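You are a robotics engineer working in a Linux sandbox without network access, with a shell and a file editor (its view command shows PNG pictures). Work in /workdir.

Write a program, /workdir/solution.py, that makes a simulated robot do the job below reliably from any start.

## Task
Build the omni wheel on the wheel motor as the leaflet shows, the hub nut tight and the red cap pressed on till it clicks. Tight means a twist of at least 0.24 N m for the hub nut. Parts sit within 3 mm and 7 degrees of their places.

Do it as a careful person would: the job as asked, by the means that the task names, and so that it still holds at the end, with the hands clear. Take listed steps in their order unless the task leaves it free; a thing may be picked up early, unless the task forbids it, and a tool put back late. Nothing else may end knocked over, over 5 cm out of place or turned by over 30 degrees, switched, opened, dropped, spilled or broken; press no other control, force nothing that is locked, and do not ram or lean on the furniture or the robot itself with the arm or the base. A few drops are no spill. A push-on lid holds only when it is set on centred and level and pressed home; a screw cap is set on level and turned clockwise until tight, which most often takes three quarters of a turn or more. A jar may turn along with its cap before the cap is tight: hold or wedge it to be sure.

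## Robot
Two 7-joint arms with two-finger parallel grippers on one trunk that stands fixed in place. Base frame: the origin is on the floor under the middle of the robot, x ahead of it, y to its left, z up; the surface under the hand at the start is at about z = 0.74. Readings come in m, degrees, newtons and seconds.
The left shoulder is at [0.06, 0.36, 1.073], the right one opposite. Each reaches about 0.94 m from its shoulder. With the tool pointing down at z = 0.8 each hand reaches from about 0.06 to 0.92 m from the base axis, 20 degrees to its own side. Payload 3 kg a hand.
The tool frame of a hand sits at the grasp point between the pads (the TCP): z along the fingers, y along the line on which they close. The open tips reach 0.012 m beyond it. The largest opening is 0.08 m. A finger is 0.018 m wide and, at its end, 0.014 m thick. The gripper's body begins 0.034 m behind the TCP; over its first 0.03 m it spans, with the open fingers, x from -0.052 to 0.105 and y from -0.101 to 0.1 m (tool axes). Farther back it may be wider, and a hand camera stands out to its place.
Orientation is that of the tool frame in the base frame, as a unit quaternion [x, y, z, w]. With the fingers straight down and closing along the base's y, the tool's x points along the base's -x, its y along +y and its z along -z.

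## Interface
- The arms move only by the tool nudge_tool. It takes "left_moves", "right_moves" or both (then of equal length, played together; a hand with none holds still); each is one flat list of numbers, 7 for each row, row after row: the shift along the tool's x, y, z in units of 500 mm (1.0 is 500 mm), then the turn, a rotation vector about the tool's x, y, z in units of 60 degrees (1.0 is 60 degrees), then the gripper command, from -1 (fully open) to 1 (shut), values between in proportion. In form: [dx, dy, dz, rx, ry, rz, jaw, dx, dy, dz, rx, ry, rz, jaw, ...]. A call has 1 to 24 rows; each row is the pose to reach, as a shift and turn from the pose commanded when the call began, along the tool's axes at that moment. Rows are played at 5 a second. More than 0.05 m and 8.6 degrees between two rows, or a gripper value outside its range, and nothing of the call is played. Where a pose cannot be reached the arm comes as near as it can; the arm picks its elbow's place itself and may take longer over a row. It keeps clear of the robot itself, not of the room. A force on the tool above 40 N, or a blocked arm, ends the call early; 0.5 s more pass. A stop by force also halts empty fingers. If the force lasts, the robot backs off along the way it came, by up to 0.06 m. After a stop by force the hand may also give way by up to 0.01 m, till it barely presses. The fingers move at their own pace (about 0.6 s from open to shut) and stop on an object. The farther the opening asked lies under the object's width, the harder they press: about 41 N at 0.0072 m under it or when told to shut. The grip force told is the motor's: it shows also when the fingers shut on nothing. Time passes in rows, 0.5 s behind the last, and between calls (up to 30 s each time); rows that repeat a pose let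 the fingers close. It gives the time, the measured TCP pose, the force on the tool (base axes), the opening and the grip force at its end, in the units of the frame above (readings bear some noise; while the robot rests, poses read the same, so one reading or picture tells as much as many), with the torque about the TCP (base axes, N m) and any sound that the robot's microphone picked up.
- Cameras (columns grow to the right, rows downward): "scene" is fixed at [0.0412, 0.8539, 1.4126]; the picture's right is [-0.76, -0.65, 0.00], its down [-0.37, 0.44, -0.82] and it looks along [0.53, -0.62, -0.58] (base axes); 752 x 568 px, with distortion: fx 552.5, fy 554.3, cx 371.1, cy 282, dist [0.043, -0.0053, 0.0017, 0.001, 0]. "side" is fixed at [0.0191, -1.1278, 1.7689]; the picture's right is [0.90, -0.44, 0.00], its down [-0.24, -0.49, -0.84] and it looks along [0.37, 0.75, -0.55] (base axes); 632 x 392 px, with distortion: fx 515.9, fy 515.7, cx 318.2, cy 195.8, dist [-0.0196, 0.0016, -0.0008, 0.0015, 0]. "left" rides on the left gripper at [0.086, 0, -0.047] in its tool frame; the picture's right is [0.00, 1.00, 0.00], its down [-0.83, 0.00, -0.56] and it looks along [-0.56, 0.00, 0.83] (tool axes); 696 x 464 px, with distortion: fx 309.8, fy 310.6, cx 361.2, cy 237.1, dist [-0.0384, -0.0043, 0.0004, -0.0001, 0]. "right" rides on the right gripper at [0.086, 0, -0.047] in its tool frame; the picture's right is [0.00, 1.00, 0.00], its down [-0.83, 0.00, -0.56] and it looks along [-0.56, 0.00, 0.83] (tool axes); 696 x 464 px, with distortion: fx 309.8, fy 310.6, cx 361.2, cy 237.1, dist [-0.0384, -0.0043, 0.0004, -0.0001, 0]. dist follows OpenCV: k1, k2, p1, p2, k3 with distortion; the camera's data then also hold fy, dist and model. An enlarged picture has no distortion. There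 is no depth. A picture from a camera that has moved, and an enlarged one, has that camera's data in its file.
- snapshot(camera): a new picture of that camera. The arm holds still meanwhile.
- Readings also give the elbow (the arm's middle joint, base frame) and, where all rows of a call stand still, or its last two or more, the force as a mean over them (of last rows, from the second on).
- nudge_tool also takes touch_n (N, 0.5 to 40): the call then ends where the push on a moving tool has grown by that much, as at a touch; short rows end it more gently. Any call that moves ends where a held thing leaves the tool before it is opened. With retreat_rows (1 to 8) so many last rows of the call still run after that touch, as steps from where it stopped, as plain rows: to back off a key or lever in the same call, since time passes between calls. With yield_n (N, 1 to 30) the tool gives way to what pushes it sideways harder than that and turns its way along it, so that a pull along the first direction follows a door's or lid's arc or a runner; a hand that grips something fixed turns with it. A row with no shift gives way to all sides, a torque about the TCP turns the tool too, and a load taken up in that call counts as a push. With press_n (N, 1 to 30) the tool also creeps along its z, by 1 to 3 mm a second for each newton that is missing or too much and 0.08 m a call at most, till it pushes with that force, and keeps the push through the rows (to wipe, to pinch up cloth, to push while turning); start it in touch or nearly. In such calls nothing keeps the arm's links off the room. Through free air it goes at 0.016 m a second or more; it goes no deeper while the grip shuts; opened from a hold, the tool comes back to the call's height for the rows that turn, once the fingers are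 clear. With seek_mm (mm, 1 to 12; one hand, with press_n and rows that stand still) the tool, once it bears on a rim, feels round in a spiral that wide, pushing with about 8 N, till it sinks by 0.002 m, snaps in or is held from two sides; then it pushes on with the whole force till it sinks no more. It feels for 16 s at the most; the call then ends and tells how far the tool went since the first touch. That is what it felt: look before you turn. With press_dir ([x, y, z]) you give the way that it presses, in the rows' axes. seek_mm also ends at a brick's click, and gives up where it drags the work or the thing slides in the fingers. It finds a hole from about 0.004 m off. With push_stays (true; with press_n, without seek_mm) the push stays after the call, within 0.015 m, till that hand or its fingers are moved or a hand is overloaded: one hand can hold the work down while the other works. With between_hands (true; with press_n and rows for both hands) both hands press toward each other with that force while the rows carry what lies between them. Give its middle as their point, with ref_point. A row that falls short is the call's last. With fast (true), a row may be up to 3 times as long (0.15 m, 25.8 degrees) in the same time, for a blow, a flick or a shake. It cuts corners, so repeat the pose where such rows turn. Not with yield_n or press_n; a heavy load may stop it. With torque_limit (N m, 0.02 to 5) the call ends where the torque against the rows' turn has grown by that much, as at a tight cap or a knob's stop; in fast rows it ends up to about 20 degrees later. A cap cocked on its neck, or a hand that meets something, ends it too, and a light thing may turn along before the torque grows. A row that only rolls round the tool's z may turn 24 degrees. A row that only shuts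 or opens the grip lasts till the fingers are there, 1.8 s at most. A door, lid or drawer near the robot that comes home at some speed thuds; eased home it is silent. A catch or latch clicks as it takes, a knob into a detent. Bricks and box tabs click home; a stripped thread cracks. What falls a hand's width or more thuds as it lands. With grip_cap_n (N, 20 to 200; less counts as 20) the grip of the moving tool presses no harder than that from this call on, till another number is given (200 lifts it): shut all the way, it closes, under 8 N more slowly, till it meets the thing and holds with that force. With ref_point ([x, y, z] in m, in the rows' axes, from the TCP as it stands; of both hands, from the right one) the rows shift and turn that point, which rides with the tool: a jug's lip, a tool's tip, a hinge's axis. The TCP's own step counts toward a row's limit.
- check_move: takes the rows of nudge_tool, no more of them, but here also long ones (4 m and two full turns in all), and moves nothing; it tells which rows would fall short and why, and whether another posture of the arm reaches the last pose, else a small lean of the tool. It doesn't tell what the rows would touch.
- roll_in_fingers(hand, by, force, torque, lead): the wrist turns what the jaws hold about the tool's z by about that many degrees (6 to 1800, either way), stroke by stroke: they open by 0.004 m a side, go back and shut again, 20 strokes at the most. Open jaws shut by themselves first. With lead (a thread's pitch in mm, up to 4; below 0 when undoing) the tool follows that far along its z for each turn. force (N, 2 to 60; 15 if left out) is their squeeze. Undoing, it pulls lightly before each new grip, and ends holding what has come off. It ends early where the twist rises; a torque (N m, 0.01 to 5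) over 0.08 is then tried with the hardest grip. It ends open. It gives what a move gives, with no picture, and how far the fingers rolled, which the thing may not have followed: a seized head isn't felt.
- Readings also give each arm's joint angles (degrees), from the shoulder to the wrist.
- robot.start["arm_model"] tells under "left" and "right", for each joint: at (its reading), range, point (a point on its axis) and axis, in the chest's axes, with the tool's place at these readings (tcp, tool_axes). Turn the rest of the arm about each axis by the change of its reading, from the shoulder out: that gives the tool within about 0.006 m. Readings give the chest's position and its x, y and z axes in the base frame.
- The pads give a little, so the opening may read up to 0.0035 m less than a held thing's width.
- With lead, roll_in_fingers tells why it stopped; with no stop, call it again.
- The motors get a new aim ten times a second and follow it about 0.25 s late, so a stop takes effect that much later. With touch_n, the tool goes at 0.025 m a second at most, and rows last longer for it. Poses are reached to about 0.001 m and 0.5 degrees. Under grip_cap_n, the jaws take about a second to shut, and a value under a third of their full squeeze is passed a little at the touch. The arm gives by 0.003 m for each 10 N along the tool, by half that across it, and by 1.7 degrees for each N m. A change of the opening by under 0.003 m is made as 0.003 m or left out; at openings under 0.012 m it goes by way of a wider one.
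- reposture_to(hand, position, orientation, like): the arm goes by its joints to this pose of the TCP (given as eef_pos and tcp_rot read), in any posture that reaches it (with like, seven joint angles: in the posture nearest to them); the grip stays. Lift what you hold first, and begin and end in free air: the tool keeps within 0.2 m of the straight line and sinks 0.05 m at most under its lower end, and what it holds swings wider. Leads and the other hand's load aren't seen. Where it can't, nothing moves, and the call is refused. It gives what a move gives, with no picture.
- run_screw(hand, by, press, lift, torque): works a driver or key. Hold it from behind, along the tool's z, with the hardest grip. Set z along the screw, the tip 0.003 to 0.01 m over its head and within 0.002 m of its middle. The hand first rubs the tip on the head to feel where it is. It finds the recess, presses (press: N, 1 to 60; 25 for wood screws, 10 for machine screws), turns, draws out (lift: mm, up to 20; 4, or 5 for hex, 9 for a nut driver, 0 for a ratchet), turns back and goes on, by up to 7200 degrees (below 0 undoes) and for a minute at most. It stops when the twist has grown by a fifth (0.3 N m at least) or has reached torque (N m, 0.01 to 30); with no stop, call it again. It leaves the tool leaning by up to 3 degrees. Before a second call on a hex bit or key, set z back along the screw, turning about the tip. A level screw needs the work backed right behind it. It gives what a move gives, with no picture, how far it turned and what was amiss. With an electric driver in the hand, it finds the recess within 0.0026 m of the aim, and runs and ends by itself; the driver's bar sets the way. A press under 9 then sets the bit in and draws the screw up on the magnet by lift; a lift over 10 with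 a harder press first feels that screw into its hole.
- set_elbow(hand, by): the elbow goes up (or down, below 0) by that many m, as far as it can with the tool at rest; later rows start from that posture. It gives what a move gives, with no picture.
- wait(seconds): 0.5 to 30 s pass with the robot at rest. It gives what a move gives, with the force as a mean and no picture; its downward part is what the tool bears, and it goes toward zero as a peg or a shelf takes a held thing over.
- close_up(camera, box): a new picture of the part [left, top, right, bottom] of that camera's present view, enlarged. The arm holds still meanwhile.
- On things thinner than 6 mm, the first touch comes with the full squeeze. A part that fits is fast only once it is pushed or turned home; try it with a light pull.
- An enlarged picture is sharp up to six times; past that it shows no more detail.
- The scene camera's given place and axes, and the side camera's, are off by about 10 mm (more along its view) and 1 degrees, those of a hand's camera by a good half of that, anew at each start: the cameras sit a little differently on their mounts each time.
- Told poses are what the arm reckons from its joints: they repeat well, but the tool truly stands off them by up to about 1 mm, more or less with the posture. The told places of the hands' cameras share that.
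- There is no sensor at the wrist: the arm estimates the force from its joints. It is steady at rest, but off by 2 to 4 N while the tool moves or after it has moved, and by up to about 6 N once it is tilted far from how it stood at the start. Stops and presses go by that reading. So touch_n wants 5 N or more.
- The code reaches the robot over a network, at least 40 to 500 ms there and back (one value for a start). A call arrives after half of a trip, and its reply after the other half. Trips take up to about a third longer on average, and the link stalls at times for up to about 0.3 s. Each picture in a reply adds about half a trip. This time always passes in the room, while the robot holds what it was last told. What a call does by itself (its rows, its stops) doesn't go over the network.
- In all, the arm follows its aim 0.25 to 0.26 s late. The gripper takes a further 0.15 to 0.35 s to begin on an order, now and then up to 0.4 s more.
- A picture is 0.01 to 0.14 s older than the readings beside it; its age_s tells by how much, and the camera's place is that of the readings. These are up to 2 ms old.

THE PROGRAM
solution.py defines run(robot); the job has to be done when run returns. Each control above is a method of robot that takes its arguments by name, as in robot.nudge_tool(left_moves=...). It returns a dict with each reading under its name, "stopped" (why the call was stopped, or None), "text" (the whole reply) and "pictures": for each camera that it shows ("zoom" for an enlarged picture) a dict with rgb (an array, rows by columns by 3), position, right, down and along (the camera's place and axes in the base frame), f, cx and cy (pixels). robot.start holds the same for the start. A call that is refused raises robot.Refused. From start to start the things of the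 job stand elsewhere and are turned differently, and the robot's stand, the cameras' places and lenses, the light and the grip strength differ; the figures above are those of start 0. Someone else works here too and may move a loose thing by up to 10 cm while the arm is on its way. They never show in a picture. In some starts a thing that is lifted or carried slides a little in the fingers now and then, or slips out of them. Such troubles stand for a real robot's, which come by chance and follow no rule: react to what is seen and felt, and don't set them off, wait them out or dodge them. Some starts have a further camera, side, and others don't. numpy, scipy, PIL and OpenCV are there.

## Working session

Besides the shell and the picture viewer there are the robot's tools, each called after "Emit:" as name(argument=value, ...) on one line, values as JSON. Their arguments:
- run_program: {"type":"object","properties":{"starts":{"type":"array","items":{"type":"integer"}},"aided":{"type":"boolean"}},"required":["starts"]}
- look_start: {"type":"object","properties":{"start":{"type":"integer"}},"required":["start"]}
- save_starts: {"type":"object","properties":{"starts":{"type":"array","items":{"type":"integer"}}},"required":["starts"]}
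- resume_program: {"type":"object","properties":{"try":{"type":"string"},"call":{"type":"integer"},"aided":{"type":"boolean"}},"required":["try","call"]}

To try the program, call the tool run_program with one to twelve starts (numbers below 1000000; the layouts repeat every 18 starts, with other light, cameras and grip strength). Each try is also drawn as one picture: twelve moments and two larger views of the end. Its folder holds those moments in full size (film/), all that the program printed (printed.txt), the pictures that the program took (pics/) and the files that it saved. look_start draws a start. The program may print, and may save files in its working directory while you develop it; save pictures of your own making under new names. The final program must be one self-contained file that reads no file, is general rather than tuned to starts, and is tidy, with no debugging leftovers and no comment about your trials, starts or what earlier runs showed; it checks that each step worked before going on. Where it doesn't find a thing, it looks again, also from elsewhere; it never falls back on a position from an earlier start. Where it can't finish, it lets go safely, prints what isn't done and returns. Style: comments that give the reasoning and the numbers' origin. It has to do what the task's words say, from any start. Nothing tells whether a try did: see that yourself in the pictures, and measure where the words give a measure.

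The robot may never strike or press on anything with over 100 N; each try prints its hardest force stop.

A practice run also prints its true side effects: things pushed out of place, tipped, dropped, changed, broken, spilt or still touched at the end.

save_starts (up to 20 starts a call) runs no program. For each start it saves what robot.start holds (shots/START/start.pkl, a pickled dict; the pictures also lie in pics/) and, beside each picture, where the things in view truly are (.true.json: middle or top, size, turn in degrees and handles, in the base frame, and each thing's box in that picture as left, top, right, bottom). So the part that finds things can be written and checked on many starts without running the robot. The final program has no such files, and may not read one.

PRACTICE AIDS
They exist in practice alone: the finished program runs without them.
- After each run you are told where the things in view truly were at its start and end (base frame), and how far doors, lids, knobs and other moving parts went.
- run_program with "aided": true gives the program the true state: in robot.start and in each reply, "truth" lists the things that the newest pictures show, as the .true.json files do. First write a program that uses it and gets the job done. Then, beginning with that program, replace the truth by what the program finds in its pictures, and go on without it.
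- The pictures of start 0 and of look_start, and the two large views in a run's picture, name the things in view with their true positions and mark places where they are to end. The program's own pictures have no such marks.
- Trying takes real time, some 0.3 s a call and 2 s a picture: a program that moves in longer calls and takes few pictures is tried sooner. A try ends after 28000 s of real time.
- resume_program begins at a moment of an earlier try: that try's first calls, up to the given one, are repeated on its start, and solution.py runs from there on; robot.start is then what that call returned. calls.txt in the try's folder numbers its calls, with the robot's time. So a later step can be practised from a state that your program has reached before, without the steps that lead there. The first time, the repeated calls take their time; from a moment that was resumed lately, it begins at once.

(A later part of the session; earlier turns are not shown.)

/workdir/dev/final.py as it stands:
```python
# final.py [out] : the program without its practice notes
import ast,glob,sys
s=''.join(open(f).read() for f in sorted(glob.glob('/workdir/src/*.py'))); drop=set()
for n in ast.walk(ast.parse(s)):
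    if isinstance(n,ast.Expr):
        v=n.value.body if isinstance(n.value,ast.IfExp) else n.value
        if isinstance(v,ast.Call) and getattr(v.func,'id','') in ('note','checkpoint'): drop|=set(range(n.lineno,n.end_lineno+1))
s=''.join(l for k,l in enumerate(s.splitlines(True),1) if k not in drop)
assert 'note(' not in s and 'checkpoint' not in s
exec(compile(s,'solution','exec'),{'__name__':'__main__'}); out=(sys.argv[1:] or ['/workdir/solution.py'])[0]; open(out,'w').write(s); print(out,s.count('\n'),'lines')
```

```bash
cd /workdir && sed -n 1250,1720p /tmp/final.py
```

```text
        return None

    def count_contents(self, holder, view, zoom):
        """By edges and by tone, as an empty rack's rails look much like a roller's ends."""
        kind, places = CONTENTS[holder.kind]
        for place in places:
            T, support = fit(SHAPES[kind], holder.pose @ place, [zoom], leeway([0.5] * 3, [1] * 3), self.blinds(), MM)
            if support * view.tone_at(carry(T, SHAPES[kind].core)).mean() > 0.3:
                self.things.append(Thing(kind, holder.pose @ place, holder))

    def survey(self, kinds, about=None):
        """Look for these things, first round a point and then all over the bench. Gives those not found."""
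        kinds = list(kinds)
        points = [self.motor.at + (x, y, 0) for x in (0, 0.15, -0.2) for y in (-0.2, 0.25, 0)]
        if about is not None:
            points = [np.r_[about[:2], self.z]] + sorted(points, key=lambda point: np.linalg.norm(point - about))
        for point in points:
            arm = self.look_at(point, 0.45) if kinds else None
            if arm:
                view, hues = self.overview(arm)
                kinds = [kind for kind in kinds if not self.spot(arm, kind, view, hues)]
        return kinds

    def locate(self, kind, about, sockets):
        """Look for a part that fell near a point, then farther and farther off. Gives its pose or None.

        `sockets` are the poses that it would have in the holes and notches that it may have dropped into."""
        hunches = [T for T in sockets if np.linalg.norm(T[:2, 3] - about[:2]) < 0.025]
        about, eyes = np.r_[about[:2], self.z], []
        others = [np.array([x, y, self.z]) for x in (0.42, 0.72) for y in np.arange(-0.45, 0.7, 0.25)]
        for point in [about] * 3 + sorted(others, key=lambda point: np.linalg.norm(point - about)):
            arm = self.look_at(point, 0.36, dislike=lambda new: 2 * any(np.linalg.norm(new - eye) < 0.16 for eye in eyes))
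            if not arm:
                continue
            eyes.append((arm.tool @ arm.mount)[:3, 3])
            for _, T, zoom in self.first_looks(arm, kind, point, hunches if point is about else ())[:2]:
                T = self.second_look(kind, T, zoom)
                if T is not None and (any(alike(kind, T, socket) for socket in sockets) or self.can_rest(kind, T)):
                    return T
        return None

    def first_looks(self, arm, kind, point, hunches):
        """Enlarge what might be the part. Gives (merit, pose, picture) of the fair matches, the best first."""
        view, hues = self.overview(arm)
        view, looks = self.unexplained(view), []
        view.tone = tone_picture(kind, view, hues)
        for rough in chain(hunches, self.sightings(kind, point, view)):
            self.enlarged.append(rough[:3, 3])
            zoom = self.enlarge(arm, kind, rough)
            T, support = self.examine(kind, rough, [zoom])
            tone = view.tone_at(carry(T, SHAPES[kind].core)).mean()
            ray = unit(T[:3, 3] - zoom.eye)  # along it, the rough pose is as good as the fit
            looks.append((support * min(tone / 0.6, 1), shift(*ray * (ray @ (rough - T)[:3, 3]) / 2) @ T, zoom))
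            if looks[-1][0] > 0.7:
                break
        return sorted((look for look in looks if look[0] > 0.3), key=lambda look: -look[0])

    def second_look(self, kind, T, first):
        """A picture from another side gives the depth and sorts out chance likenesses. Gives the pose or None."""
        arm = self.look_at(T[:3, 3], 0.26, dislike=lambda eye: (
            2 * (angle_between(T[:3, 3] - eye, T[:3, 3] - first.eye) < 20) + 3 * self.hidden(kind, T, eye)))
        if not arm:
            return None
        shape, second = SHAPES[kind], self.enlarge(arm, kind, T)
        T, _ = self.examine(kind, T, [first, second])
        support = (self.evidence(kind, T, first) + self.evidence(kind, T, second)) / 2
        if support < 0.38:
            return None
        for thing in self.on(None):  # what the part lies against has to be known from the same picture
            if thing.shape.distance(carry(inv(thing.pose) @ T, shape.cloud)).min() < 0.01:
                neighbour, support = self.refit(thing, second)
                if support > FOUND:
                    self.move(thing, neighbour)
        return T

    def evidence(self, kind, T, view):
        """The edge support in one view, which may have the part a millimetre off from where another has it."""
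        shape, blinds = SHAPES[kind], self.blinds()
        T, support = search(shape, [nudged(T, np.r_[0, 0, 0, np.radians(yaw) * UP]) for yaw in (0, -2.5, 2.5)],
                            disc_of_shifts(2 * MM, MM), MM, [view], leeway([1] * 3, [1.5] * 3), blinds)
        if kind == "dowel":  # a rail's shadow mimics its two straight lines, but goes on beyond its ends
            support -= max(edge_support(shape, T @ shift(z=end * (2 * DOWEL_HALF + 2) * MM), [view], blinds)
                           for end in (-1, 1))
        return support

    def examine(self, kind, rough, views):
        """The part's best pose near the first view's ray through a rough one, and its edge support."""
        shape, middle, blinds, fits = SHAPES[kind], carry(rough, middle_of(kind)), self.blinds(), []
        grid = (5 if kind in PLATE_HEIGHT else 2.5) * MM
        ray = unit(middle - views[0].eye)
        depths = np.arange(-0.04, 0.041, max(1.5 * grid, 8 * MM * (len(views) == 1)))
        shifts = (disc_of_shifts(3 * grid, grid)[:, None] + depths[:, None] * ray).reshape(-1, 3)
        for rest, period in rests(kind):
            guesses = [shift(*middle) @ T for T in attitudes(kind, rest, period, grid, (20, 40))]
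            fits.append(search(shape, guesses, shifts, grid, views, leeway([5] * 3, [8] * 3), blinds,
                               possible=self.may_lie(kind, guesses, shifts)))
        T, _ = max(fits, key=lambda found: found[1] * sum(telling(shape, found[0], view) for view in views))
        if kind in PLATE_HEIGHT:
            T = turned_to_holes(kind, T, views)
        T, support = fit(shape, T, views, leeway([3] * 3, [8] * 3), blinds, 4 * MM)
        flat = self.laid_flat(kind, T)
        if flat is not None:
            T, _ = fit(shape, flat, views, leeway([3, 3, 0.3], [0.1, 0.1, 8]), blinds, 3 * MM)
        if kind not in PLATE_HEIGHT:  # any spin about a round part's axis will do; the grips want x downward
            T = T @ turn("z", heading(-T[2, :2]))
        return T, support

    def laid_flat(self, kind, T):
        """The pose flat on the bench, if T is nearly that. A part's shadow is apt to draw the fit down."""
        middle, cloud = carry(T, middle_of(kind)), SHAPES[kind].cloud
        lean = np.cross(T[:3, 2], UP * np.sign(T[2, 2]) if abs(T[2, 2]) > 0.7 else unit(T[:3, 2] * [1, 1, 0]))
        flat = nudged(shift(*middle), np.r_[0, 0, 0, lean]) @ shift(*-middle) @ T
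        flat = raised(flat, self.z - carry(flat, cloud)[:, 2].min())
        above = (carry(T, cloud) - carry(flat, cloud))[:, 2]
        slack = 2.5 * MM if self.to_things(carry(flat, cloud)).min() < 0 else 6 * MM  # it may lie on a low edge
        return flat if -8 * MM < above.min() and above.max() < slack else None

    def to_things(self, points):
        """How far each point is from the known things."""
        return np.min([shape.distance(carry(inv(T), points)) for shape, T in self.blinds()], axis=0)

    def gaps(self, points):
        return np.minimum(points[:, 2] - self.z, self.to_things(points))

    def may_lie(self, kind, guesses, shifts):
        """For each guess and shift: does the part lie flat on the bench, or above it and near a prop?"""
        propped = self.to_things(carry(guesses[0], middle_of(kind)) + shifts) < radius_of(kind)
        under = np.array([[carry(T, SHAPES[kind].corners)[:, 2].min()] for T in guesses]) + shifts[:, 2] - self.z
        flat = np.array([[not 0.01 < abs(T[2, 2]) < 0.99] for T in guesses])
        return (under > -4 * MM) & (propped | flat & (under < 4 * MM))

    def can_rest(self, kind, T):
        """A real part neither floats nor sticks in another thing, nor is it one that is known."""
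        return (-4 * MM < self.gaps(carry(T, SHAPES[kind].cloud)).min() < 5 * MM
                and (kind not in HOLDERS or self.gaps(T[None, :3, 3])[0] > 0)
                and len(vacant([T], [thing for thing in self.things if thing.kind == kind])) > 0)

    def hidden(self, kind, T, eye):
        """The share of a part that other things hide from this eye."""
        points = carry(T, SHAPES[kind].cloud[::8])
        return np.any([shape.hides(carry(inv(B), points), carry(inv(B), eye)) for shape, B in self.blinds()], axis=0).mean()

    def enlarge(self, arm, kind, T):
        radius = np.linalg.norm(SHAPES[kind].corners, axis=1).max()
        return self.unexplained(arm.picture(ball(T[:3, 3], radius + 0.022)))

    def refit(self, holder, view):
        """The pose of a thing, with all that sits on it, as this picture shows it, and its edge support."""
        shape = Shape().add(holder.shape, np.eye(4))
        for each in self.on(holder):
            shape.add(each.shape, inv(holder.pose) @ each.pose)
        return search(shape, [holder.pose], disc_of_shifts(5 * MM, MM), MM, [view], leeway([3, 3, 2], [0.1, 0.1, 1]),
                      self.blinds(holder, *self.on(holder)), keep=1)

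    def unexplained(self, view):
        """The view without the edges of known things, which each picture has a millimetre or two elsewhere."""
        known = []
        for holder in self.on(None):
            T, support = self.refit(holder, view)
            change = T @ inv(holder.pose) if support > 0.3 else np.eye(4)
            known += [Thing(each.kind, change @ each.pose) for each in (holder, *self.on(holder))]
            known += [Thing("lettering", change @ holder.pose)] * (holder is self.motor)
        # The leaflet is left out whole, as its drawings look like parts.
        view.heeded = (other_edges([(thing.shape, thing.pose) for thing in known], view)
                       * (1 - cover([thing for thing in known if thing.kind == "leaflet"], view)))
        return view

    def sightings(self, kind, point, view):
        """Rough poses of the part round the point, on the bench or on top of something, the likeliest first."""
        shape, middle, small = SHAPES[kind], middle_of(kind), kind not in PLATE_HEIGHT
        grid = (2.5 if small else 5) * MM
        turned = [T for rest, period in rests(kind) for T in attitudes(kind, rest, period, 1.3 * grid, [30])]
        heights = [carry(rest, middle)[2] for rest, _ in rests(kind)]
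        layers = min(heights) + np.arange(0, SHAFT_TOP * MM, 8 * MM)
        middles = (point + disc_of_shifts(0.2, grid)[:, None] + layers[:, None] * UP).reshape(-1, 3)
        if small:
            edges = edge_maps(view, 2 * (min(heights) + 2 * grid) * view.f / view.project(point)[1]).max(0)
            middles = middles[(view.tone_at(middles) > 0.3) & (view.look_up(edges, middles) > 0.15)]
            gaps = self.gaps(middles)
            middles = middles[(gaps < max(heights) + 8 * MM) & (gaps > min(heights) - 5 * MM)]
            round_about = ball(np.zeros(3), min(heights) / 2)
            middles = middles[np.mean([view.sees(middles + step, self.blinds()) for step in round_about], axis=0) > 0.6]
        else:
            middles = middles[view.tone_at(middles[:, None] + shape.core - middle).mean(1) > 0.4]
            middles = middles[self.gaps(middles) < 0.04]
        # Tile by tile, as the outline depends on the side from which the eye looks.
        tiles = np.rint(middles / 0.08) @ [1, 100, 0]
        merit, choice = np.zeros(len(middles)), np.zeros(len(middles), int)
        for tile in (tiles == number for number in set(tiles)):
            centre = middles[tile].mean(0)
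            guesses, shifts = [shift(*centre) @ T for T in turned], middles[tile] - centre
            merits = sweep(shape, guesses, shifts, grid, [view], possible=self.may_lie(kind, guesses, shifts))
            merits *= [[telling(shape, T, view)] for T in guesses]
            merit[tile], choice[tile] = merits.max(0), merits.argmax(0)

        def in_line_with(place):
            return np.linalg.norm(np.cross(middles - view.eye, unit(place - view.eye)), axis=1) < 0.018

        for place in self.enlarged:
            merit[in_line_with(place)] *= 0.7
        # By turns on bare bench and on things, whose clutter would outshine a faint part in the open.
        on_things = view.look_up(cover(self.things, view), middles)
        for weight in [1 - on_things, on_things] * 3:
            best = (weight * merit).argmax() if (weight * merit).any() else None
            if best is not None:
                yield shift(*middles[best]) @ turned[choice[best]]
                merit[in_line_with(middles[best])] = 0

    def free_spots(self, part):
        """A few places on bare bench, well clear of the wheel and handy for both arms."""
        handy = np.array([0.45, 0.0, self.z])
        radius, cloud, spots = np.linalg.norm(part.shape.corners, axis=1).max(), self.cloud(part), []
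        for sideways in (0.05, 0.35, -0.3):
            arm = self.look_at(handy + (0.03, sideways, 0), 0.45, yaws=(-45, 0, 45)) if len(spots) < 2 else None
            if not arm:
                continue
            view, hues = self.overview(arm)
            bare = likeness(hues, BENCH_HUE)
            for spot in sorted(handy + disc_of_shifts(0.55, 0.02), key=lambda spot: np.linalg.norm(spot - handy)):
                patch = spot + disc_of_shifts(radius + 0.04, 0.008)
                if (0.38 < spot[0] < 0.7 and np.linalg.norm(spot - self.motor.at) > 0.17 + radius
                        and all(np.linalg.norm(spot - other) > 0.07 for other in (part.at, *spots))
                        and np.linalg.norm((cloud - spot)[:, :2], axis=1).min() > radius + 0.045
                        and view.sees(patch).all() and sample(bare, view.project(patch)[0][None]).min() > 0.4):
                    spots.append(spot)
        return spots[:4]

    def get_bearings(self):
        """Find motor and leaflet from high up near the robot, where nothing can be in the way."""
        self.things, self.motor = [], None
        for sideways, arm in product((0.2, 0.05, 0.4), self.arms):
            self.travel(arm, hand_pose((0.42, sideways * arm.outward, self.z + 0.4), pitch=4), WIDE_OPEN)
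            view, hues = self.overview(arm)
            self.motor = self.motor or self.spot(arm, "motor", view, hues, UNKNOWN_MOUNT)
            if self.motor and self.find_leaflet(view, UNKNOWN_MOUNT):
                break
        if not self.motor:
            raise Trouble("the motor is not to be seen")
        tool = arm.tool
        for each in self.arms:
            self.calibrate(each)
        view.camera = tool @ arm.mount
        self.find_leaflet(view, ON_BENCH)

    def find_leaflet(self, view, spread):
        """It stands somewhere behind the motor, facing the robot."""
        guesses = [shift(*self.motor.at) @ shift(0.2) @ turn("z", yaw) for yaw in range(-30, 31, 3)]
        T, support = search(SHAPES["leaflet"], guesses, disc_of_shifts(0.3, 8 * MM), 8 * MM, [view], spread)
        if support > 0.8:
            self.things = [self.motor, Thing("leaflet", T)]
        return support > 0.8

    def calibrate(self, arm):
        """Measure how the camera sits on the hand: the motor tells which way is up, the fingers the rest."""
        for yaws in ([0], [-45], [45]):
            if not self.look_at(self.motor.at + 0.06 * UP, 0.3, yaws, arms=[arm]):
                continue
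            arm.rest()
            motor_view = arm.picture(span(self.motor.shape, self.motor.pose, 0.025))
            finger_view = arm.picture(carry(arm.tool, [[0, -0.07, 0], [0, 0.07, 0]]))
            motor, support = pin_down("motor", self.motor.shape, self.motor.pose, motor_view, 0.035, UNKNOWN_MOUNT)
            level = nudged(np.eye(4), np.r_[0, 0, 0, np.cross(motor[:3, 2], UP)])
            camera = pose(level[:3, :3] @ motor_view.camera[:3, :3], motor_view.eye)
            finger_view.camera, finger_view.blinds = camera, []
            ray = unit(arm.tool[:3, 3] - finger_view.eye)
            across = np.array([camera[:3, 0], np.cross(ray, camera[:3, 0])])
            tool, finger_support = search(finger_edges(arm.opening),
                                          [shift(*(ray * depth * MM)) @ arm.tool for depth in range(-20, 21, 2)],
                                          disc_of_shifts(0.02, MM, across), MM, [finger_view],
                                          leeway([10] * 3, [0.01, 0.01, 1]), keep=5)
            if min(support, finger_support) > 0.65:
                arm.mount = inv(tool) @ camera
                motor = arm.tool @ arm.mount @ inv(motor_view.camera) @ motor
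                self.motor.pose = shift(*motor[:3, 3]) @ turn("z", heading(motor[:3, 0]))
                self.z = motor[2, 3]
                return
        raise Trouble(f"the {arm.side} camera can't be measured in")


# --------------------------------------------------------------------------
# Choosing the hand and the grip
# --------------------------------------------------------------------------

@dataclass
class Grip:
    tool: np.ndarray  # in the part's frame
    width: float
    opening: float
    cost: float = 0.0
    builds: bool = True  # if not, it only serves to shift the part to a handier place
    slack: float = 4.5 * MM  # how far the opening may read under the width; the pads alone give 3.5 mm


def tips_at(frame, pitch=0.0):
    """The tool pose whose lowest finger corner is level with the frame's origin, the pads over it."""
    sin, cos = np.sin(np.radians(pitch)), np.cos(np.radians(pitch))
    return frame @ hand_pose((3 * MM * sin, 0, FINGERTIP * cos + 8.8 * MM * abs(sin)), pitch=pitch)


def grips_for(kind):
    """At a pitch over 54 degrees the hand's plug box would meet the bench, under -24 its camera."""
    level = inv(LYING)
    if kind == "roller":
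        # By the rubber's end faces, just above the pins. The palm then lies along the wheel's rim,
        # clear of the shaft, and the fingers centre the roller in its gap.
        by_ends = level @ shift(z=2.8 * MM) @ turn("z", 90)
        return ([Grip(tips_at(by_ends, pitch), 36 * MM, 46 * MM, abs(pitch) / 40, pitch == 0) for pitch in (0, -20, 30, 50)]
                + [Grip(tips_at(level @ shift(z=low * MM), pitch), 22 * MM, 29 * MM, abs(pitch) / 40 + (low + 7) / 8, False)
                   for pitch in (0, -20, 30, 50) for low in (-7, -3)])
    if kind == "dowel":
        # The hand leans, or its palm would come down on the shaft.
        return ([Grip(tips_at(shift(side * 4.8 * MM, 0, (DOWEL_HALF - 19) * MM), side * 16), 8 * MM, 26 * MM, cost)
                 for side, cost in ((1, 0), (-1, 0.8))]
                + [Grip(tips_at(level @ shift(along * MM, 0, -3.3 * MM), pitch), 8 * MM, 20 * MM, 1.5, pitch > 0)
                   for along, pitch in ((DOWEL_HALF - 10, 50), (0, 0), (DOWEL_HALF - 3, 0), (3 - DOWEL_HALF, 0))]
                # By its ends, where it has rolled against something.
                + [Grip(tips_at(level @ turn("z", 90) @ shift(side * 7 * MM, 0, -3.3 * MM), pitch), 2 * DOWEL_HALF * MM,
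                        (2 * DOWEL_HALF + 8) * MM, 2.5 + abs(pitch) / 10, False) for side in (-1, 1) for pitch in (0, -8, 8)])
    if kind in PLATE_HEIGHT:
        # By a spoke's neck, the hub on the camera's side: the shaft then rises in front of the palm.
        # The finger has to fit between hub (radius 29) and head (46); a leaning one reaches farther.
        thin, top = kind == "orange plate", PLATE_HEIGHT[kind]
        holds = [(38.4, 0.6 if thin else top - 10.5, yaw, 0) for yaw in (0, 180)]
        holds.append((41, 0.6, 0, 20) if thin else (39.4, top - 6, 0, 25))
        return [Grip(tips_at(turn("z", FIRST_SPOKE[kind] + spoke) @ shift(out * MM, 0, low * MM) @ turn("z", yaw), pitch),
                     9 * MM, 15 * MM, pitch / 20, yaw == 0) for spoke in (0, 60, 120) for out, low, yaw, pitch in holds]
    low, width = {"spacer": 1.5, "nut": 1.5, "cap": 4}[kind], RING_WIDTH[kind] * MM
    # The grip at -40 degrees is for a part that lies on its side.
    return [Grip(tips_at(shift(-3 * MM * (pitch == -40), 0, low * MM), pitch), width, width + 14 * MM, abs(pitch) / 40)
            for pitch in (0, 12, 25, 40, 51, -18, -40)]


def rough_grips(part):
    """Grips from all sides on a part as it lies, to get it out of a tight spot. It may turn as the fingers shut."""
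    grips = []
    for yaw, pitch in product(range(0, 360, 15), (0, -20, 25, 50)):
        frame = shift(*carry(part.pose, middle_of(part.kind))) @ turn("z", yaw)
        points = carry(inv(frame) @ part.pose, part.shape.cloud)
        width = 2 * np.abs(points[np.abs(points[:, 0]) < 0.016, 1]).max()  # of what lies between the fingers
        grips.append(Grip(inv(part.pose) @ tips_at(frame @ shift(z=-3.3 * MM), pitch), width, width + 8 * MM,
                          width / 0.015 + abs(pitch) / 40, False, width - 4 * MM))
    return grips


def symmetries(kind):
    """The turns after which the part looks the same."""
    if kind == "roller":
        return [np.eye(4), turn("x", 180)]
    spins = [turn("z", yaw) for yaw in range(0, 360, 180 if kind in PLATE_HEIGHT else 15)]
    if kind in ("dowel", "spacer"):
        return spins + [shift(z=RING_HEIGHT.get(kind, 0) * MM) @ turn("x", 180) @ spin for spin in spins]
    return spins


def alike(kind, A, B):
    """Whether two poses of a part are the same within what the cameras can tell."""
    distance = np.linalg.norm(carry(A, middle_of(kind)) - carry(B, middle_of(kind)))
    angle = min(apart(A @ S, B)[1] if kind in PLATE_HEIGHT else angle_between((A @ S)[:3, 2], B[:3, 2])
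                for S in symmetries(kind))
    return distance < 2.5 * MM and angle < (1.8 if kind in PLATE_HEIGHT else 4)


def vacant(places, things):
    return [T for T in places if all(np.linalg.norm(T[:3, 3] - thing.at) > 0.012 for thing in things)]


@dataclass
class Plan:
    arm: Arm
    part: Thing
    grip: Grip
    pick: np.ndarray  # the tool's pose in the part's frame, with the symmetry that suits
    goal: np.ndarray  # the pose that the part, as gripped, is to get
    cost: float


def backed_off(T, distance):
    """As straight up as the pads' plane allows."""
    return shift(*(distance * unit(UP - T[2, 1] * T[:3, 1]))) @ T


def much_the_same(A, B):
    """Whether two tool poses are within 3 cm on the level and about 16 degrees."""
    return np.linalg.norm((A - B)[:2, 3]) < 0.03 and np.linalg.norm((A - B)[:3, :3]) < 0.4


def crowding(bench, T, opening, cloud):
    """The cost of a hand coming down to T: infinite where it would touch, 0 with a centimetre to spare."""
    if T[2, 2] > -0.45 or abs(T[2, 1]) > 0.75:
        return np.inf
    solids = finger_solids(opening, 0)
    above_tips = cloud[cloud[:, 2] > carry(T, solids.corners)[:, 2].min() + 2 * MM]
    fingers = bench.clearance(solids, backed_off(T, 2 * MM), above_tips, 2 * MM)
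    if fingers < 0.3 * MM:
        return np.inf
    body = min(bench.clearance(HAND_BODY, backed_off(T, height), cloud, 0.012) for height in (0, 0.025, 0.05, 0.08))
    if body < 2.5 * MM or any(bench.clearance(solids, backed_off(T, height), above_tips, MM) < 0.3 * MM
                              for height in np.arange(0.015, 0.08, 0.012)):  # the wheel's rim overhangs
        return np.inf
    return ((1 - body / 0.012) ** 2 + (1 - fingers / (2 * MM)) ** 2 + abs(T[2, 1])
            + sum(much_the_same(T, failed) for failed in bench.failed_grips))


def in_line_with_shaft(bench, T):
    """The hand's camera can't tell a dowel from the shaft behind it, nor see one behind the shaft."""
    return abs(carry(inv(T), bench.motor.at)[1]) < 9 * MM


def reach_costs(arm, poses):
    """What it costs the arm to be at each pose, and how far its wrist is wound there."""
    strain = arm.postures(poses)[1]
    wound = np.array([arm.wound_yaw(T)[1] - arm.bearing(T[:3, 3]) + 45 * arm.outward for T in poses]) / 200
    return np.where(strain < 1.6, 1.5 * strain + 0.3 * wound ** 2, np.inf), wound


def options(bench, parts, goals, grips=None, turns=None):
    """All ways for either hand to bring one of the parts to one of the goals, the easiest first.

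    Unless others are given, they use the grips that build, in all of the part's symmetries."""
    kind, plans = parts[0].kind, []
    clouds, turns = {part: bench.cloud(part) for part in parts}, turns or symmetries(kind)
    for grip in grips or [grip for grip in grips_for(kind) if grip.builds]:
        picks = [(crowding(bench, part.pose @ S @ grip.tool, grip.opening, clouds[part]), part, S @ grip.tool)
                 for part in parts for S in turns]
        picks = [pick for pick in picks if pick[0] < np.inf]
        places = [(crowding(bench, goal @ S @ grip.tool, grip.width + 5 * MM, clouds[parts[0]])
                   + (kind == "dowel" and in_line_with_shaft(bench, goal @ S @ grip.tool)), goal @ S)
                  for goal in goals for S in turns if picks]
        places = [place for place in places if place[0] < np.inf]
        for arm in bench.arms if places else []:
            starts = zip(picks, *reach_costs(arm, [part.pose @ pick for _, part, pick in picks]))
            ends = list(zip(places, *reach_costs(arm, [goal @ grip.tool for _, goal in places])))
            for (first, part, pick), reach, wound in starts:
                # Each hand takes from its own end of the rack, which leaves the other what it can reach.
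                # But rollers near the motor go first, since the growing wheel shuts them in.
                first += (grip.cost + reach + 0.4 * (arm not in bench.unparked) + 1.5 * np.linalg.norm(part.at - arm.shoulder)
                          - 40 * (part.holder is not None) * max(0.19 - np.linalg.norm(part.at - bench.motor.at), 0))
                plans += [Plan(arm, part, grip, pick, goal, first + second + there + 0.3 * abs(wound - wound_there))
                          for (second, goal), there, wound_there in ends if first + there < np.inf]
    return sorted(plans, key=lambda plan: plan.cost)


def first_in_reach(bench, plans):
    """The first of the plans that the robot itself agrees to, or None."""
    for _ in range(12):
        if not plans:
            break
        plan = plans[0]
        pick, place = plan.part.pose @ plan.pick, plan.goal @ plan.grip.tool
        missed = bench.out_of_reach(plan.arm, [raised(pick, 0.12), pick, raised(pick, 0.16), raised(place, 0.1), place])
        if missed is None:
            return plan
        plans = [other for other in plans if other.arm is not plan.arm or not any(
            much_the_same(T, missed) for T in (other.part.pose @ other.pick, other.goal @ other.grip.tool))]
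    return None


# --------------------------------------------------------------------------
# Building the wheel
# --------------------------------------------------------------------------

DOWEL_DEPTH = 10.0  # in the motor's flange
NOTCH_DEPTH = 3.0   # from a plate's top down to a seated roller's axis
CAP_DEPTH = 10.0    # of the shaft's tip in the cap
NUT_RUN = 10.0      # the nut slides down to this far above its seat; the rest is thread
# A part has gone in if the hand stops less than this (mm) above its aim. Each lies between what the
# hand springs back after a touch and the height of the lowest ledge that the part could catch on.
GONE_IN = {"dowel": 4.5, "roller": 3.5, "spacer": 5, "nut": 5, "cap": 7,
           "blue plate": 5, "white plate": 2.5, "orange plate": 2.5}
SQUEEZE = 40        # N
NUT_TWIST = 0.3     # N m: a quarter over the 0.24 asked, and still within a weak grip's hold
```

```bash
cd /workdir && sed -n 1720,2178p /tmp/final.py
```

```text
NUT_TWIST = 0.3     # N m: a quarter over the 0.24 asked, and still within a weak grip's hold
TRIES = 6           # for each step
# The leaflet's order: each kind of part, and how many of it the wheel then has.
LEAFLET = (("dowel", 2), ("blue plate", 1), ("roller", 6), ("white plate", 1), ("roller", 12),
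           ("orange plate", 1), ("spacer", 1), ("nut", 1), ("cap", 1))


class Builder:
    def __init__(self, robot):
        self.robot = robot
        self.bench = Bench(robot)
        self.plan = None     # the one that is being carried out
        self.astray = None   # the kind of a part that has fallen and isn't found yet
        self.askew = None    # a plate on the motor that doesn't seem to lie level
        self.last_seen = {}  # where to look first for each kind
        self.tight = False   # the nut

    def get_ready(self):
        self.bench.get_bearings()
        self.bench.survey(KIT)

    # ---- where things go

    def built(self, kind):
        return [thing for thing in self.bench.on(self.bench.motor) if thing.kind == kind]

    def top_plate(self):
        return next((thing for kind in reversed(PLATE_HEIGHT) for thing in self.built(kind)), None)

    def stacked(self, kind):
        """The pose of a plate, the spacer or the nut in the finished wheel."""
        heights = {**PLATE_HEIGHT, **RING_HEIGHT}
        below = sum(list(heights.values())[:list(heights).index(kind)])
        return raised(self.bench.motor.pose, (FLANGE_TOP + below) * MM)

    def seats(self, kind):
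        """The free places for the next part of this kind."""
        motor, plate = self.bench.motor.pose, self.top_plate()
        if kind == "dowel":
            seats = [motor @ shift(side * DOWEL_RADIUS_ON_HUB * MM, 0, (FLANGE_TOP - DOWEL_DEPTH + DOWEL_HALF) * MM)
                     for side in (-1, 1)]
        elif kind == "roller":
            seats = [plate.pose @ turn("z", FIRST_SPOKE[plate.kind] + 30 + gap)
                     @ shift(ROLLER_CIRCLE * MM, 0, (PLATE_HEIGHT[plate.kind] - NOTCH_DEPTH) * MM)
                     @ turn("z", 90) @ LYING for gap in range(0, 360, 60)]
        elif kind in PLATE_HEIGHT and plate:
            seats = [raised(plate.pose, PLATE_HEIGHT[plate.kind] * MM)]
        elif kind == "cap":
            seats = [raised(motor, (SHAFT_TOP - CAP_DEPTH) * MM)]
        else:
            seats = [raised(self.stacked(kind), NUT_RUN * MM * (kind == "nut"))]
        return vacant(seats, self.built(kind))

    # ---- finding parts again

    def lose(self, thing, near):
        self.bench.forget(thing)
        self.last_seen[thing.kind] = near

    def look_for(self, kind):
        """Find a part that isn't where it was. It may also have dropped into a seat, or back into its holder."""
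        bench = self.bench
        places = [(T, bench.motor) for T in self.seats(kind)]
        for holder in bench.loose(HOLDERS.get(kind)):
            places += [(T, holder) for T in vacant([holder.pose @ T for T in CONTENTS[holder.kind][1]], bench.on(holder))]
        near = self.last_seen.get(kind, places[-1][1].at)
        T = bench.locate(kind, near, [T for T, _ in places])
        if T is not None:
            bench.things.append(Thing(kind, *next((place for place in places if alike(kind, T, place[0])), (T, None))))
        elif kind not in FOOTPRINTS or bench.survey([kind], near):
            raise GiveUp(f"a {kind} is nowhere to be seen")
        self.astray = None

    def parts_for(self, kind):
        """The parts to choose from. One that lies astray goes first, as it may be in the others' way."""
        bench, holder = self.bench, HOLDERS.get(kind)
        if holder and not bench.loose(holder):
            bench.survey([holder], self.last_seen.get(holder))
        if not bench.loose(kind):
            self.look_for(kind)
        return [part for part in bench.loose(kind) if not part.holder] or bench.loose(kind)

    # ---- picking up

    def confirm(self, arm, part):
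        """Measure the part from just above it. False if it isn't there any more."""
        bench, holder = self.bench, part.holder
        arm.rest()
        view = arm.picture(span(part.shape, part.pose, 0.035 if holder else 0.012))
        if holder:  # it has more edges than the part, and tells better where that is
            T, support = bench.refit(holder, view)
            if support < FOUND:
                return False
            bench.move(holder, T)
            play = leeway([0.2, 0.2, 1] if part.kind == "roller" else [0.3, 0.3, 0.1], [0.5] * 3, part.pose)
            T, support = fit(part.shape, part.pose, [view], play, bench.blinds(part), MM)
        else:
            T, support = search(part.shape, [part.pose], disc_of_shifts(8 * MM, MM), MM, [view],
                                leeway([3, 3, 2], [0.1, 0.1, 3]), bench.blinds(part), keep=2)
        if support > 0.36:  # black rollers in a row hide much of each other's outline
            part.pose = T
        return support > 0.36

    def pick_up(self, plan):
        bench, arm, part, grip = self.bench, plan.arm, plan.part, plan.grip
        self.plan = plan
        bench.travel(arm, backed_off(part.pose @ plan.pick, 0.04), grip.opening)
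        try:
            if not self.confirm(arm, part):
                raise Trouble(f"the {part.kind} isn't where it was")
            target = part.pose @ plan.pick
            for gap in (0.025, 0.012, 0):
                arm.home_in(backed_off(target, gap), touch_n=TOUCH)
                if apart(arm.tool, backed_off(target, gap))[0] > 4 * MM:
                    raise Trouble(f"the fingers don't get down to the {part.kind}")
            arm.set_jaw(0, grip_cap_n=SQUEEZE)
            self.check_grip()
        except Trouble:
            bench.failed_grips.append(part.pose @ plan.pick)
            self.lose(part.holder or part, part.at)
            raise
        hold = inv(arm.tool) @ part.pose @ plan.pick @ inv(grip.tool)
        # The fingers centre and square the part; only the shifts along the pads and the pitch stay.
        arm.load, arm.hold = part, nudged(inv(grip.tool), step_between(inv(grip.tool), hold) * [1, 0, 1, 0, 1, 0])
        bench.things.remove(part)
        bench.enlarged.clear()
        arm.go(raised(arm.aim, 0.03), step=0.01)

    def check_grip(self):
        plan = self.plan
        if not -plan.grip.slack < plan.arm.opening - plan.grip.width < 2 * MM:
            raise Trouble(f"the fingers are {plan.arm.opening / MM:.0f} mm apart, which doesn't fit the {plan.part.kind}")

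    # ---- setting down

    def measure_hold(self, arm):
        """See how the part sits in the fingers; it may have slid or tipped on the way."""
        part, expected, blinds = arm.load, arm.tool @ arm.hold, self.bench.blinds()
        view = arm.picture(span(part.shape, expected, 0.01))
        spread = leeway([1, 0.2, 1], [0.5, 2, 0.5], arm.tool)
        T, support = fit(part.shape, expected, [view], spread, blinds)
        pads = arm.tool @ shift(z=6 * MM)
        tipped = [pads @ turn("y", pitch) @ inv(pads) @ expected for pitch in ([0] if part.kind == "roller" else range(-15, 16, 3))]
        slid, better = search(part.shape, tipped, disc_of_shifts(8 * MM, MM, arm.tool[:3, [0, 2]].T), MM, [view], spread, blinds)
        if better > support + 0.08:
            T, support = slid, better
        if support < FOUND:
            raise Trouble(f"the {part.kind} doesn't sit in the fingers as it should")
        arm.hold = inv(arm.tool) @ T

    def measure_wheel(self, arm):
        """Fit the top plate, or the motor, in a new picture. Gives the change of its pose.

        The held part is measured by the same camera from the same place, so the camera's errors cancel."""
        bench = self.bench
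        base = self.top_plate() or bench.motor
        view = arm.picture(span(base.shape, base.pose, 0.003))
        if arm.load:
            view.blinds.append((arm.load.shape, arm.tool @ arm.hold))
        T, support = search(base.shape, [levelled(base.pose) @ turn("z", yaw) for yaw in (-2, 0, 2)],
                            disc_of_shifts(4.5 * MM, 1.5 * MM), 2 * MM, [view], leeway([2, 2, 1.5], [0.1, 0.1, 1.5]),
                            bench.blinds(base), keep=2)
        if support < FOUND:
            self.askew = self.top_plate()
            raise Trouble(f"the {base.kind} doesn't look as it should")
        change = T @ inv(base.pose)
        bench.move(bench.motor, shift(*(T[:3, 3] - base.at)) @ bench.motor.pose)
        base.pose = T
        return change

    def lower_in(self, target, entry):
        """Come down to the target, feeling round where the part catches. Gives the height that is left."""
        arm, kind = self.plan.arm, self.plan.part.kind
        for gap in (0.011, 0.003):
            arm.home_in(raised(target, entry + gap))
        # A roller isn't pushed past its seat: out on the rim it would lever the light plate up before any touch is felt.
        past = 0 if kind == "roller" else 4 * MM
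        height = arm.feel_down(target, past)
        caught = np.inf
        while GONE_IN[kind] * MM < height < caught - 2 * MM:
            caught = height
            arm.aim = arm.tool
            if kind in PLATE_HEIGHT and height < 9 * MM:
                # The star's heads have caught on the rollers' ends, where they have only a degree of play.
                hub = shift(*self.bench.motor.at)
                rocking = 2 * np.sin(np.linspace(0, 4 * np.pi, ROWS_A_CALL))
                arm.press_down(5, [hub @ turn("z", angle) @ inv(hub) @ arm.aim for angle in rocking])
            else:
                arm.press_down(8, [arm.aim] * 2, seek_mm=3)
            height = arm.feel_down(target, past)
        self.check_grip()
        return height

    def set_in(self):
        bench, arm, part, goal = self.bench, self.plan.arm, self.plan.part, self.plan.goal
        # How far above its seat the part first has to fit: over the shaft's tip, a hole's or a notch's mouth.
        entry = {"dowel": DOWEL_DEPTH * MM, "roller": (NOTCH_DEPTH + 2) * MM}.get(
            part.kind, bench.motor.at[2] + SHAFT_TOP * MM - goal[2, 3])
        bench.travel(arm, raised(goal @ inv(arm.hold), entry + 0.022))
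        for _ in range(3):
            arm.rest()
            self.check_grip()
            self.measure_hold(arm)
            goal = self.measure_wheel(arm) @ goal
            target = goal @ inv(arm.hold)
            if bench.clearance(HAND_BODY, target, bench.cloud()) < MM:
                raise Trouble(f"the {part.kind} has slid too far in the fingers")
            arm.heard = ""
            height = self.lower_in(target, entry)
            if height < GONE_IN[part.kind] * MM:
                break
            arm.go(raised(arm.aim, max(entry - height, 0) + 0.022), step=0.01)
        else:
            raise Trouble(f"the {part.kind} stops {height / MM:.0f} mm above its seat")
        if part.kind == "cap":
            self.click_cap(arm)
        self.let_go(goal, bench.motor)
        self.check_seated(arm, part)

    def click_cap(self, arm):
        if "snap" not in arm.heard:
            arm.press_down(27, [arm.aim] * 10)  # push fits want up to 24 N
        if "snap" not in arm.heard:
            raise Trouble("the cap didn't click")

    def check_seated(self, arm, part):
        arm.rest()
        view = arm.picture(span(part.shape, part.pose, 0.012))
        spread, blinds = leeway([1, 1, 1.5], [2, 2, 2]), self.bench.blinds(part)
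        T, support = fit(part.shape, part.pose, [view], spread, blinds)
        if support < FOUND and part.kind in PLATE_HEIGHT:  # turned a little, it rests on the rollers' ends
            T, support = search(part.shape, [part.pose @ turn("z", yaw) for yaw in range(-4, 5)],
                                np.outer(range(10), MM * UP), MM, [view], spread, blinds)
        if support < FOUND:
            self.lose(part, part.at)
            self.astray = part.kind
            raise Trouble(f"the {part.kind} isn't seen in its seat")
        if not alike(part.kind, T, part.pose):
            part.pose, part.holder = T, None
            raise Trouble(f"the {part.kind} hasn't gone home")

    def set_down(self, goal, holder=None):
        arm = self.plan.arm
        self.bench.travel(arm, raised(goal @ inv(arm.hold), 0.03))
        arm.feel_down(goal @ inv(arm.hold))
        self.let_go(goal, holder)

    def let_go(self, T, holder):
        arm, part = self.plan.arm, self.plan.part
        arm.set_jaw(max(self.plan.grip.width, arm.opening) + 5 * MM)
        arm.load, part.pose, part.holder = None, T, holder
        self.bench.things.append(part)
        arm.go(backed_off(arm.aim, 0.04), step=0.015)

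    # ---- the steps

    def shift_aside(self, part):
        """Put the part on a free spot from where a hand can bring it to its seat."""
        bench, kind = self.bench, part.kind
        spots = bench.free_spots(part)
        there = [Thing(kind, shift(*spot) @ turn("z", yaw) @ rest) for spot in spots
                 for rest, period in rests(kind)[:1 if kind == "dowel" else None] for yaw in range(0, max(period, 1), 45)]
        onward = {plan.part: None for plan in options(bench, there, self.seats(kind))} if there else {}
        plan = first_in_reach(bench, options(bench, [part], [thing.pose for thing in onward], grips_for(kind)))
        if plan:
            self.pick_up(plan)
            self.set_down(plan.goal)
        elif part.holder:
            raise Trouble(f"no hand can get at the {kind}")
        else:
            self.fish_out(part, spots)

    def fish_out(self, part, spots):
        """Take a stray part anyhow, set it down in the open, and see how it lies there."""
        bench, kind = self.bench, part.kind
        foot = np.r_[part.at[:2], carry(part.pose, part.shape.cloud)[:, 2].min()]
        goals = [shift(*(spot - foot)) @ part.pose for spot in spots if kind not in PLATE_HEIGHT]
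        plan = first_in_reach(bench, options(bench, [part], goals, rough_grips(part), [np.eye(4)]))
        if not plan:
            self.lose(part, self.last_seen.get(kind, part.at))  # it may have been seen wrongly
            raise Trouble(f"no hand can get at the {kind}")
        self.pick_up(plan)
        self.set_down(plan.goal)
        self.lose(part, part.at)
        self.look_for(kind)

    def clear_round_motor(self):
        """Small parts that the finished wheel would shut in have to go aside while there is room."""
        bench = self.bench
        for kind in RING_HEIGHT:
            part = self.parts_for(kind)[0]
            if np.linalg.norm(part.at - bench.motor.at) < 0.2:
                bench.things.append(Thing("wheel", bench.motor.pose))
                later = options(bench, [part], self.seats(kind))
                bench.things.pop()
                if not later or later[0].cost > 3:
                    self.shift_aside(part)

    def put_on(self, kind):
        for _ in range(3):
            parts = self.parts_for(kind)
            if not parts:  # it was found in its seat
                return
            plan = first_in_reach(self.bench, options(self.bench, parts, self.seats(kind)))
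            if plan:
                self.pick_up(plan)
                self.set_in()
                return
            self.shift_aside(parts[0])
        raise Trouble(f"no hand can bring the {kind} to its seat")

    def nut_height(self, arm, nut):
        """How far the nut is above the spacer."""
        seat = self.stacked("nut")
        view = arm.picture(ball(seat[:3, 3] + 0.012 * UP, 0.03))
        T, support = search(nut.shape, [raised(seat, z * MM) for z in range(-2, 20)], disc_of_shifts(MM, MM), MM, [view],
                            leeway([0.3, 0.3, 2], [1, 1, 0.1]), self.bench.blinds(nut))
        if support < FOUND:
            raise Trouble("the nut isn't seen on the shaft")
        nut.pose = raised(seat, T[2, 3] - seat[2, 3])
        return T[2, 3] - seat[2, 3]

    def tighten(self):
        bench, nut = self.bench, self.built("nut")[0]
        plan = first_in_reach(bench, [plan for plan in options(bench, [nut], [nut.pose]) if plan.grip.cost == 0])
        if not plan:
            raise Trouble("no hand can get over the nut")
        arm, upright = plan.arm, inv(self.stacked("nut")[:3, :3]) @ nut.pose[:3, :3]
        pick = pose(upright) @ plan.pick
        bench.travel(arm, raised(nut.pose @ plan.pick, 0.03), plan.grip.opening)
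        arm.rest()
        self.measure_wheel(arm)
        self.nut_height(arm, nut)
        for _ in range(5):
            arm.home_in(raised(nut.pose @ pick, 4 * MM))
            arm.home_in(nut.pose @ pick)
            stopped = arm.roll(by=1080, force=25, torque=NUT_TWIST, lead=1.5)
            if self.nut_height(arm, nut) < 2.5 * MM and "twist" in (stopped or ""):
                arm.roll(by=60, force=25, torque=NUT_TWIST)  # once more, in case a jolt ended it
                self.tight = True
                arm.go(raised(arm.aim, 0.04), step=0.015)
                return
        raise Trouble("the nut doesn't come tight")

    def lacking(self):
        """The kinds of part that the wheel still lacks, in the leaflet's order."""
        return [kind for kind, count in LEAFLET if len(self.built(kind)) < count]

    def next_step(self):
        for kind in self.lacking()[:1]:
            if kind == "cap" and not self.tight:
                self.tighten()
            else:
                self.put_on(kind)

    # ---- mishaps

    def free_hands(self):
        """Put a held part back where it came from, and draw the fingers out of whatever they are in."""
        bench, plan = self.bench, self.plan
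        for arm in bench.arms:
            arm.rest()
            arm.aim = arm.tool
            if arm.load and arm.opening > 3 * MM:
                arm.go(raised(arm.aim, 0.03), step=0.01)
                self.set_down(plan.part.pose @ plan.pick @ inv(plan.grip.tool), plan.part.holder)
            elif arm.load:
                self.lose(arm.load, (arm.tool @ arm.hold)[:3, 3])
                self.astray, arm.load = arm.load.kind, None
            elif arm in bench.unparked:
                arm.set_jaw(min(arm.opening + 6 * MM * (arm.jaw == 0), WIDE_OPEN))
                arm.go(backed_off(arm.aim, 0.04), step=0.015)

    def check_open_rollers(self):
        """Till the next plate shuts them in, a falling part can knock rollers out of their notches."""
        plate = self.top_plate()
        rollers = [roller for roller in self.built("roller") if roller.at[2] > plate.at[2]]
        arm = self.bench.look_at(plate.at, 0.26) if rollers else None
        if arm:
            arm.rest()
            self.measure_wheel(arm)
            for roller in rollers:
                self.check_seated(arm, roller)

    def press_level(self, plate):
        """A knock on its rim may leave a plate jammed aslant. A push on its hub, between the dowels, cures that."""
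        bench, plans = self.bench, []
        for arm, side, pitch in product(bench.arms, (-90, 90), (18, 30)):
            tool = tips_at(turn("z", side) @ shift(21 * MM, 0, PLATE_HEIGHT[plate.kind] * MM), pitch)
            cost = reach_costs(arm, [plate.pose @ tool])[0][0] + crowding(bench, plate.pose @ tool, 0, bench.cloud(plate))
            plans += [Plan(arm, plate, Grip(tool, 0, 0), tool, plate.pose, cost)] * bool(cost < np.inf)
        plan = first_in_reach(bench, sorted(plans, key=lambda plan: plan.cost))
        if plan:
            target = plate.pose @ plan.pick
            plan.arm.set_jaw(0)
            bench.travel(plan.arm, raised(target, 0.03))
            plan.arm.feel_down(target)
            plan.arm.go(raised(target, 0.05), step=0.015)

    def take_stock(self):
        self.free_hands()
        if self.askew:
            plate, self.askew = self.askew, None
            self.press_level(plate)
        if self.astray:
            fell_at = self.last_seen[self.astray]
            self.look_for(self.astray)
            if np.linalg.norm((fell_at - self.bench.motor.at)[:2]) < ROUND_WHEEL:
                self.check_open_rollers()

    def persist(self, step):
        for attempt in range(TRIES):
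            try:
                if attempt:
                    self.take_stock()
                return step()
            except (Trouble, self.robot.Refused) as trouble:
                reason = trouble
        raise GiveUp(reason)

    def build(self):
        self.persist(self.get_ready)
        self.persist(self.clear_round_motor)
        for _ in range(40):  # twenty parts and the nut's tightening, and about as many to do over
            if self.lacking():
                self.persist(self.next_step)

    def stand_clear(self):
        """A part that can't go back to its place is lowered where it is till it touches, and left there."""
        bench = self.bench
        if self.lacking():
            with suppress(Trouble, self.robot.Refused):
                self.free_hands()
        for arm in bench.unparked * 2:
            with suppress(Trouble, self.robot.Refused):
                if arm.load:
                    arm.feel_down(raised(arm.aim, bench.z - arm.aim[2, 3]))
                    self.let_go(arm.tool @ arm.hold, None)
                if arm in bench.unparked:
                    bench.park(arm)

    def undone(self):
        counts = dict(LEAFLET)
        return ([f"{counts[kind] - len(self.built(kind))} x {kind} not fitted" for kind in counts if kind in self.lacking()]
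                + ["the nut is not tight"] * (not self.tight))


def run(robot):
    builder = Builder(robot)
    try:
        builder.build()
    except GiveUp as reason:
        print(f"Giving up: {reason}.")
    finally:
        builder.stand_clear()
    if builder.undone():
        print("Not done:", "; ".join(builder.undone()))
    else:
        print("The wheel is built, the nut is tight and the cap has clicked.")
```

```bash
cd /workdir && cat dev/ed.py; ls -d tries/* 2>/dev/null | tail -3; ls; grep -n "squeeze\|moment" src/*.py | grep -v SQUEEZE; grep -n "def tighten" -A32 src/i_build.py
```

```text
def sub(p,old,new):
    p='/workdir/src/'+p; s=open(p).read(); assert s.count(old)==1,(p,old,s.count(old)); open(p,'w').write(s.replace(old,new))
def between(p,a,b,new):
    p='/workdir/src/'+p; s=open(p).read(); assert s.count(a)==1,(a,s.count(a)); i=s.index(a); j=s.index(b,i+1) if b else len(s); open(p,'w').write(s[:i]+new+s[j:])
dev
pics
runs
shots
solution.py
src
start0
src/f_arm.py:103:        self.force, self.moment = value("contact_force"), value("moment")
src/f_arm.py:104:        self.opening, self.squeeze = float(value("opening")), float(value("gripper_force"))
src/i_build.py:136:            note("  grip", f"{arm.opening / MM:.1f} {arm.squeeze}", (step_between(target, arm.tool)[:3] / MM).round(1), arm.force)
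src/i_build.py:372:            note("  roll", stopped, arm.force, arm.moment, arm.opening)
357:    def tighten(self):
358-        bench, nut = self.bench, self.built("nut")[0]
359-        plan = first_in_reach(bench, [plan for plan in options(bench, [nut], [nut.pose]) if plan.grip.cost == 0])
360-        if not plan:
361-            raise Trouble("no hand can get over the nut")
362-        arm, upright = plan.arm, inv(self.stacked("nut")[:3, :3]) @ nut.pose[:3, :3]
363-        pick = pose(upright) @ plan.pick
364-        bench.travel(arm, raised(nut.pose @ plan.pick, 0.03), plan.grip.opening)
365-        arm.rest()
366-        self.measure_wheel(arm)
367-        self.nut_height(arm, nut)
368-        for _ in range(5):
369-            arm.home_in(raised(nut.pose @ pick, 4 * MM))
370-            arm.home_in(nut.pose @ pick)
371-            stopped = arm.roll(by=1080, force=25, torque=NUT_TWIST, lead=1.5)
372-            note("  roll", stopped, arm.force, arm.moment, arm.opening)
373-            if self.nut_height(arm, nut) < 2.5 * MM and "twist" in (stopped or ""):
374-                arm.roll(by=60, force=25, torque=NUT_TWIST)  # once more, in case a jolt ended it
375-                note("  again", arm.heard)
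376-                self.tight = True
377-                arm.go(raised(arm.aim, 0.04), step=0.015)
378-                return
379-        raise Trouble("the nut doesn't come tight")
380-
381-    def lacking(self):
382-        """The kinds of part that the wheel still lacks, in the leaflet's order."""
383-        return [kind for kind, count in LEAFLET if len(self.built(kind)) < count]
384-
385-    def next_step(self):
386-        for kind in self.lacking()[:1]:
387-            note("STEP", kind, len(self.built(kind)) + 1)
388-            if kind == "cap" and not self.tight:
389-                self.tighten()
```

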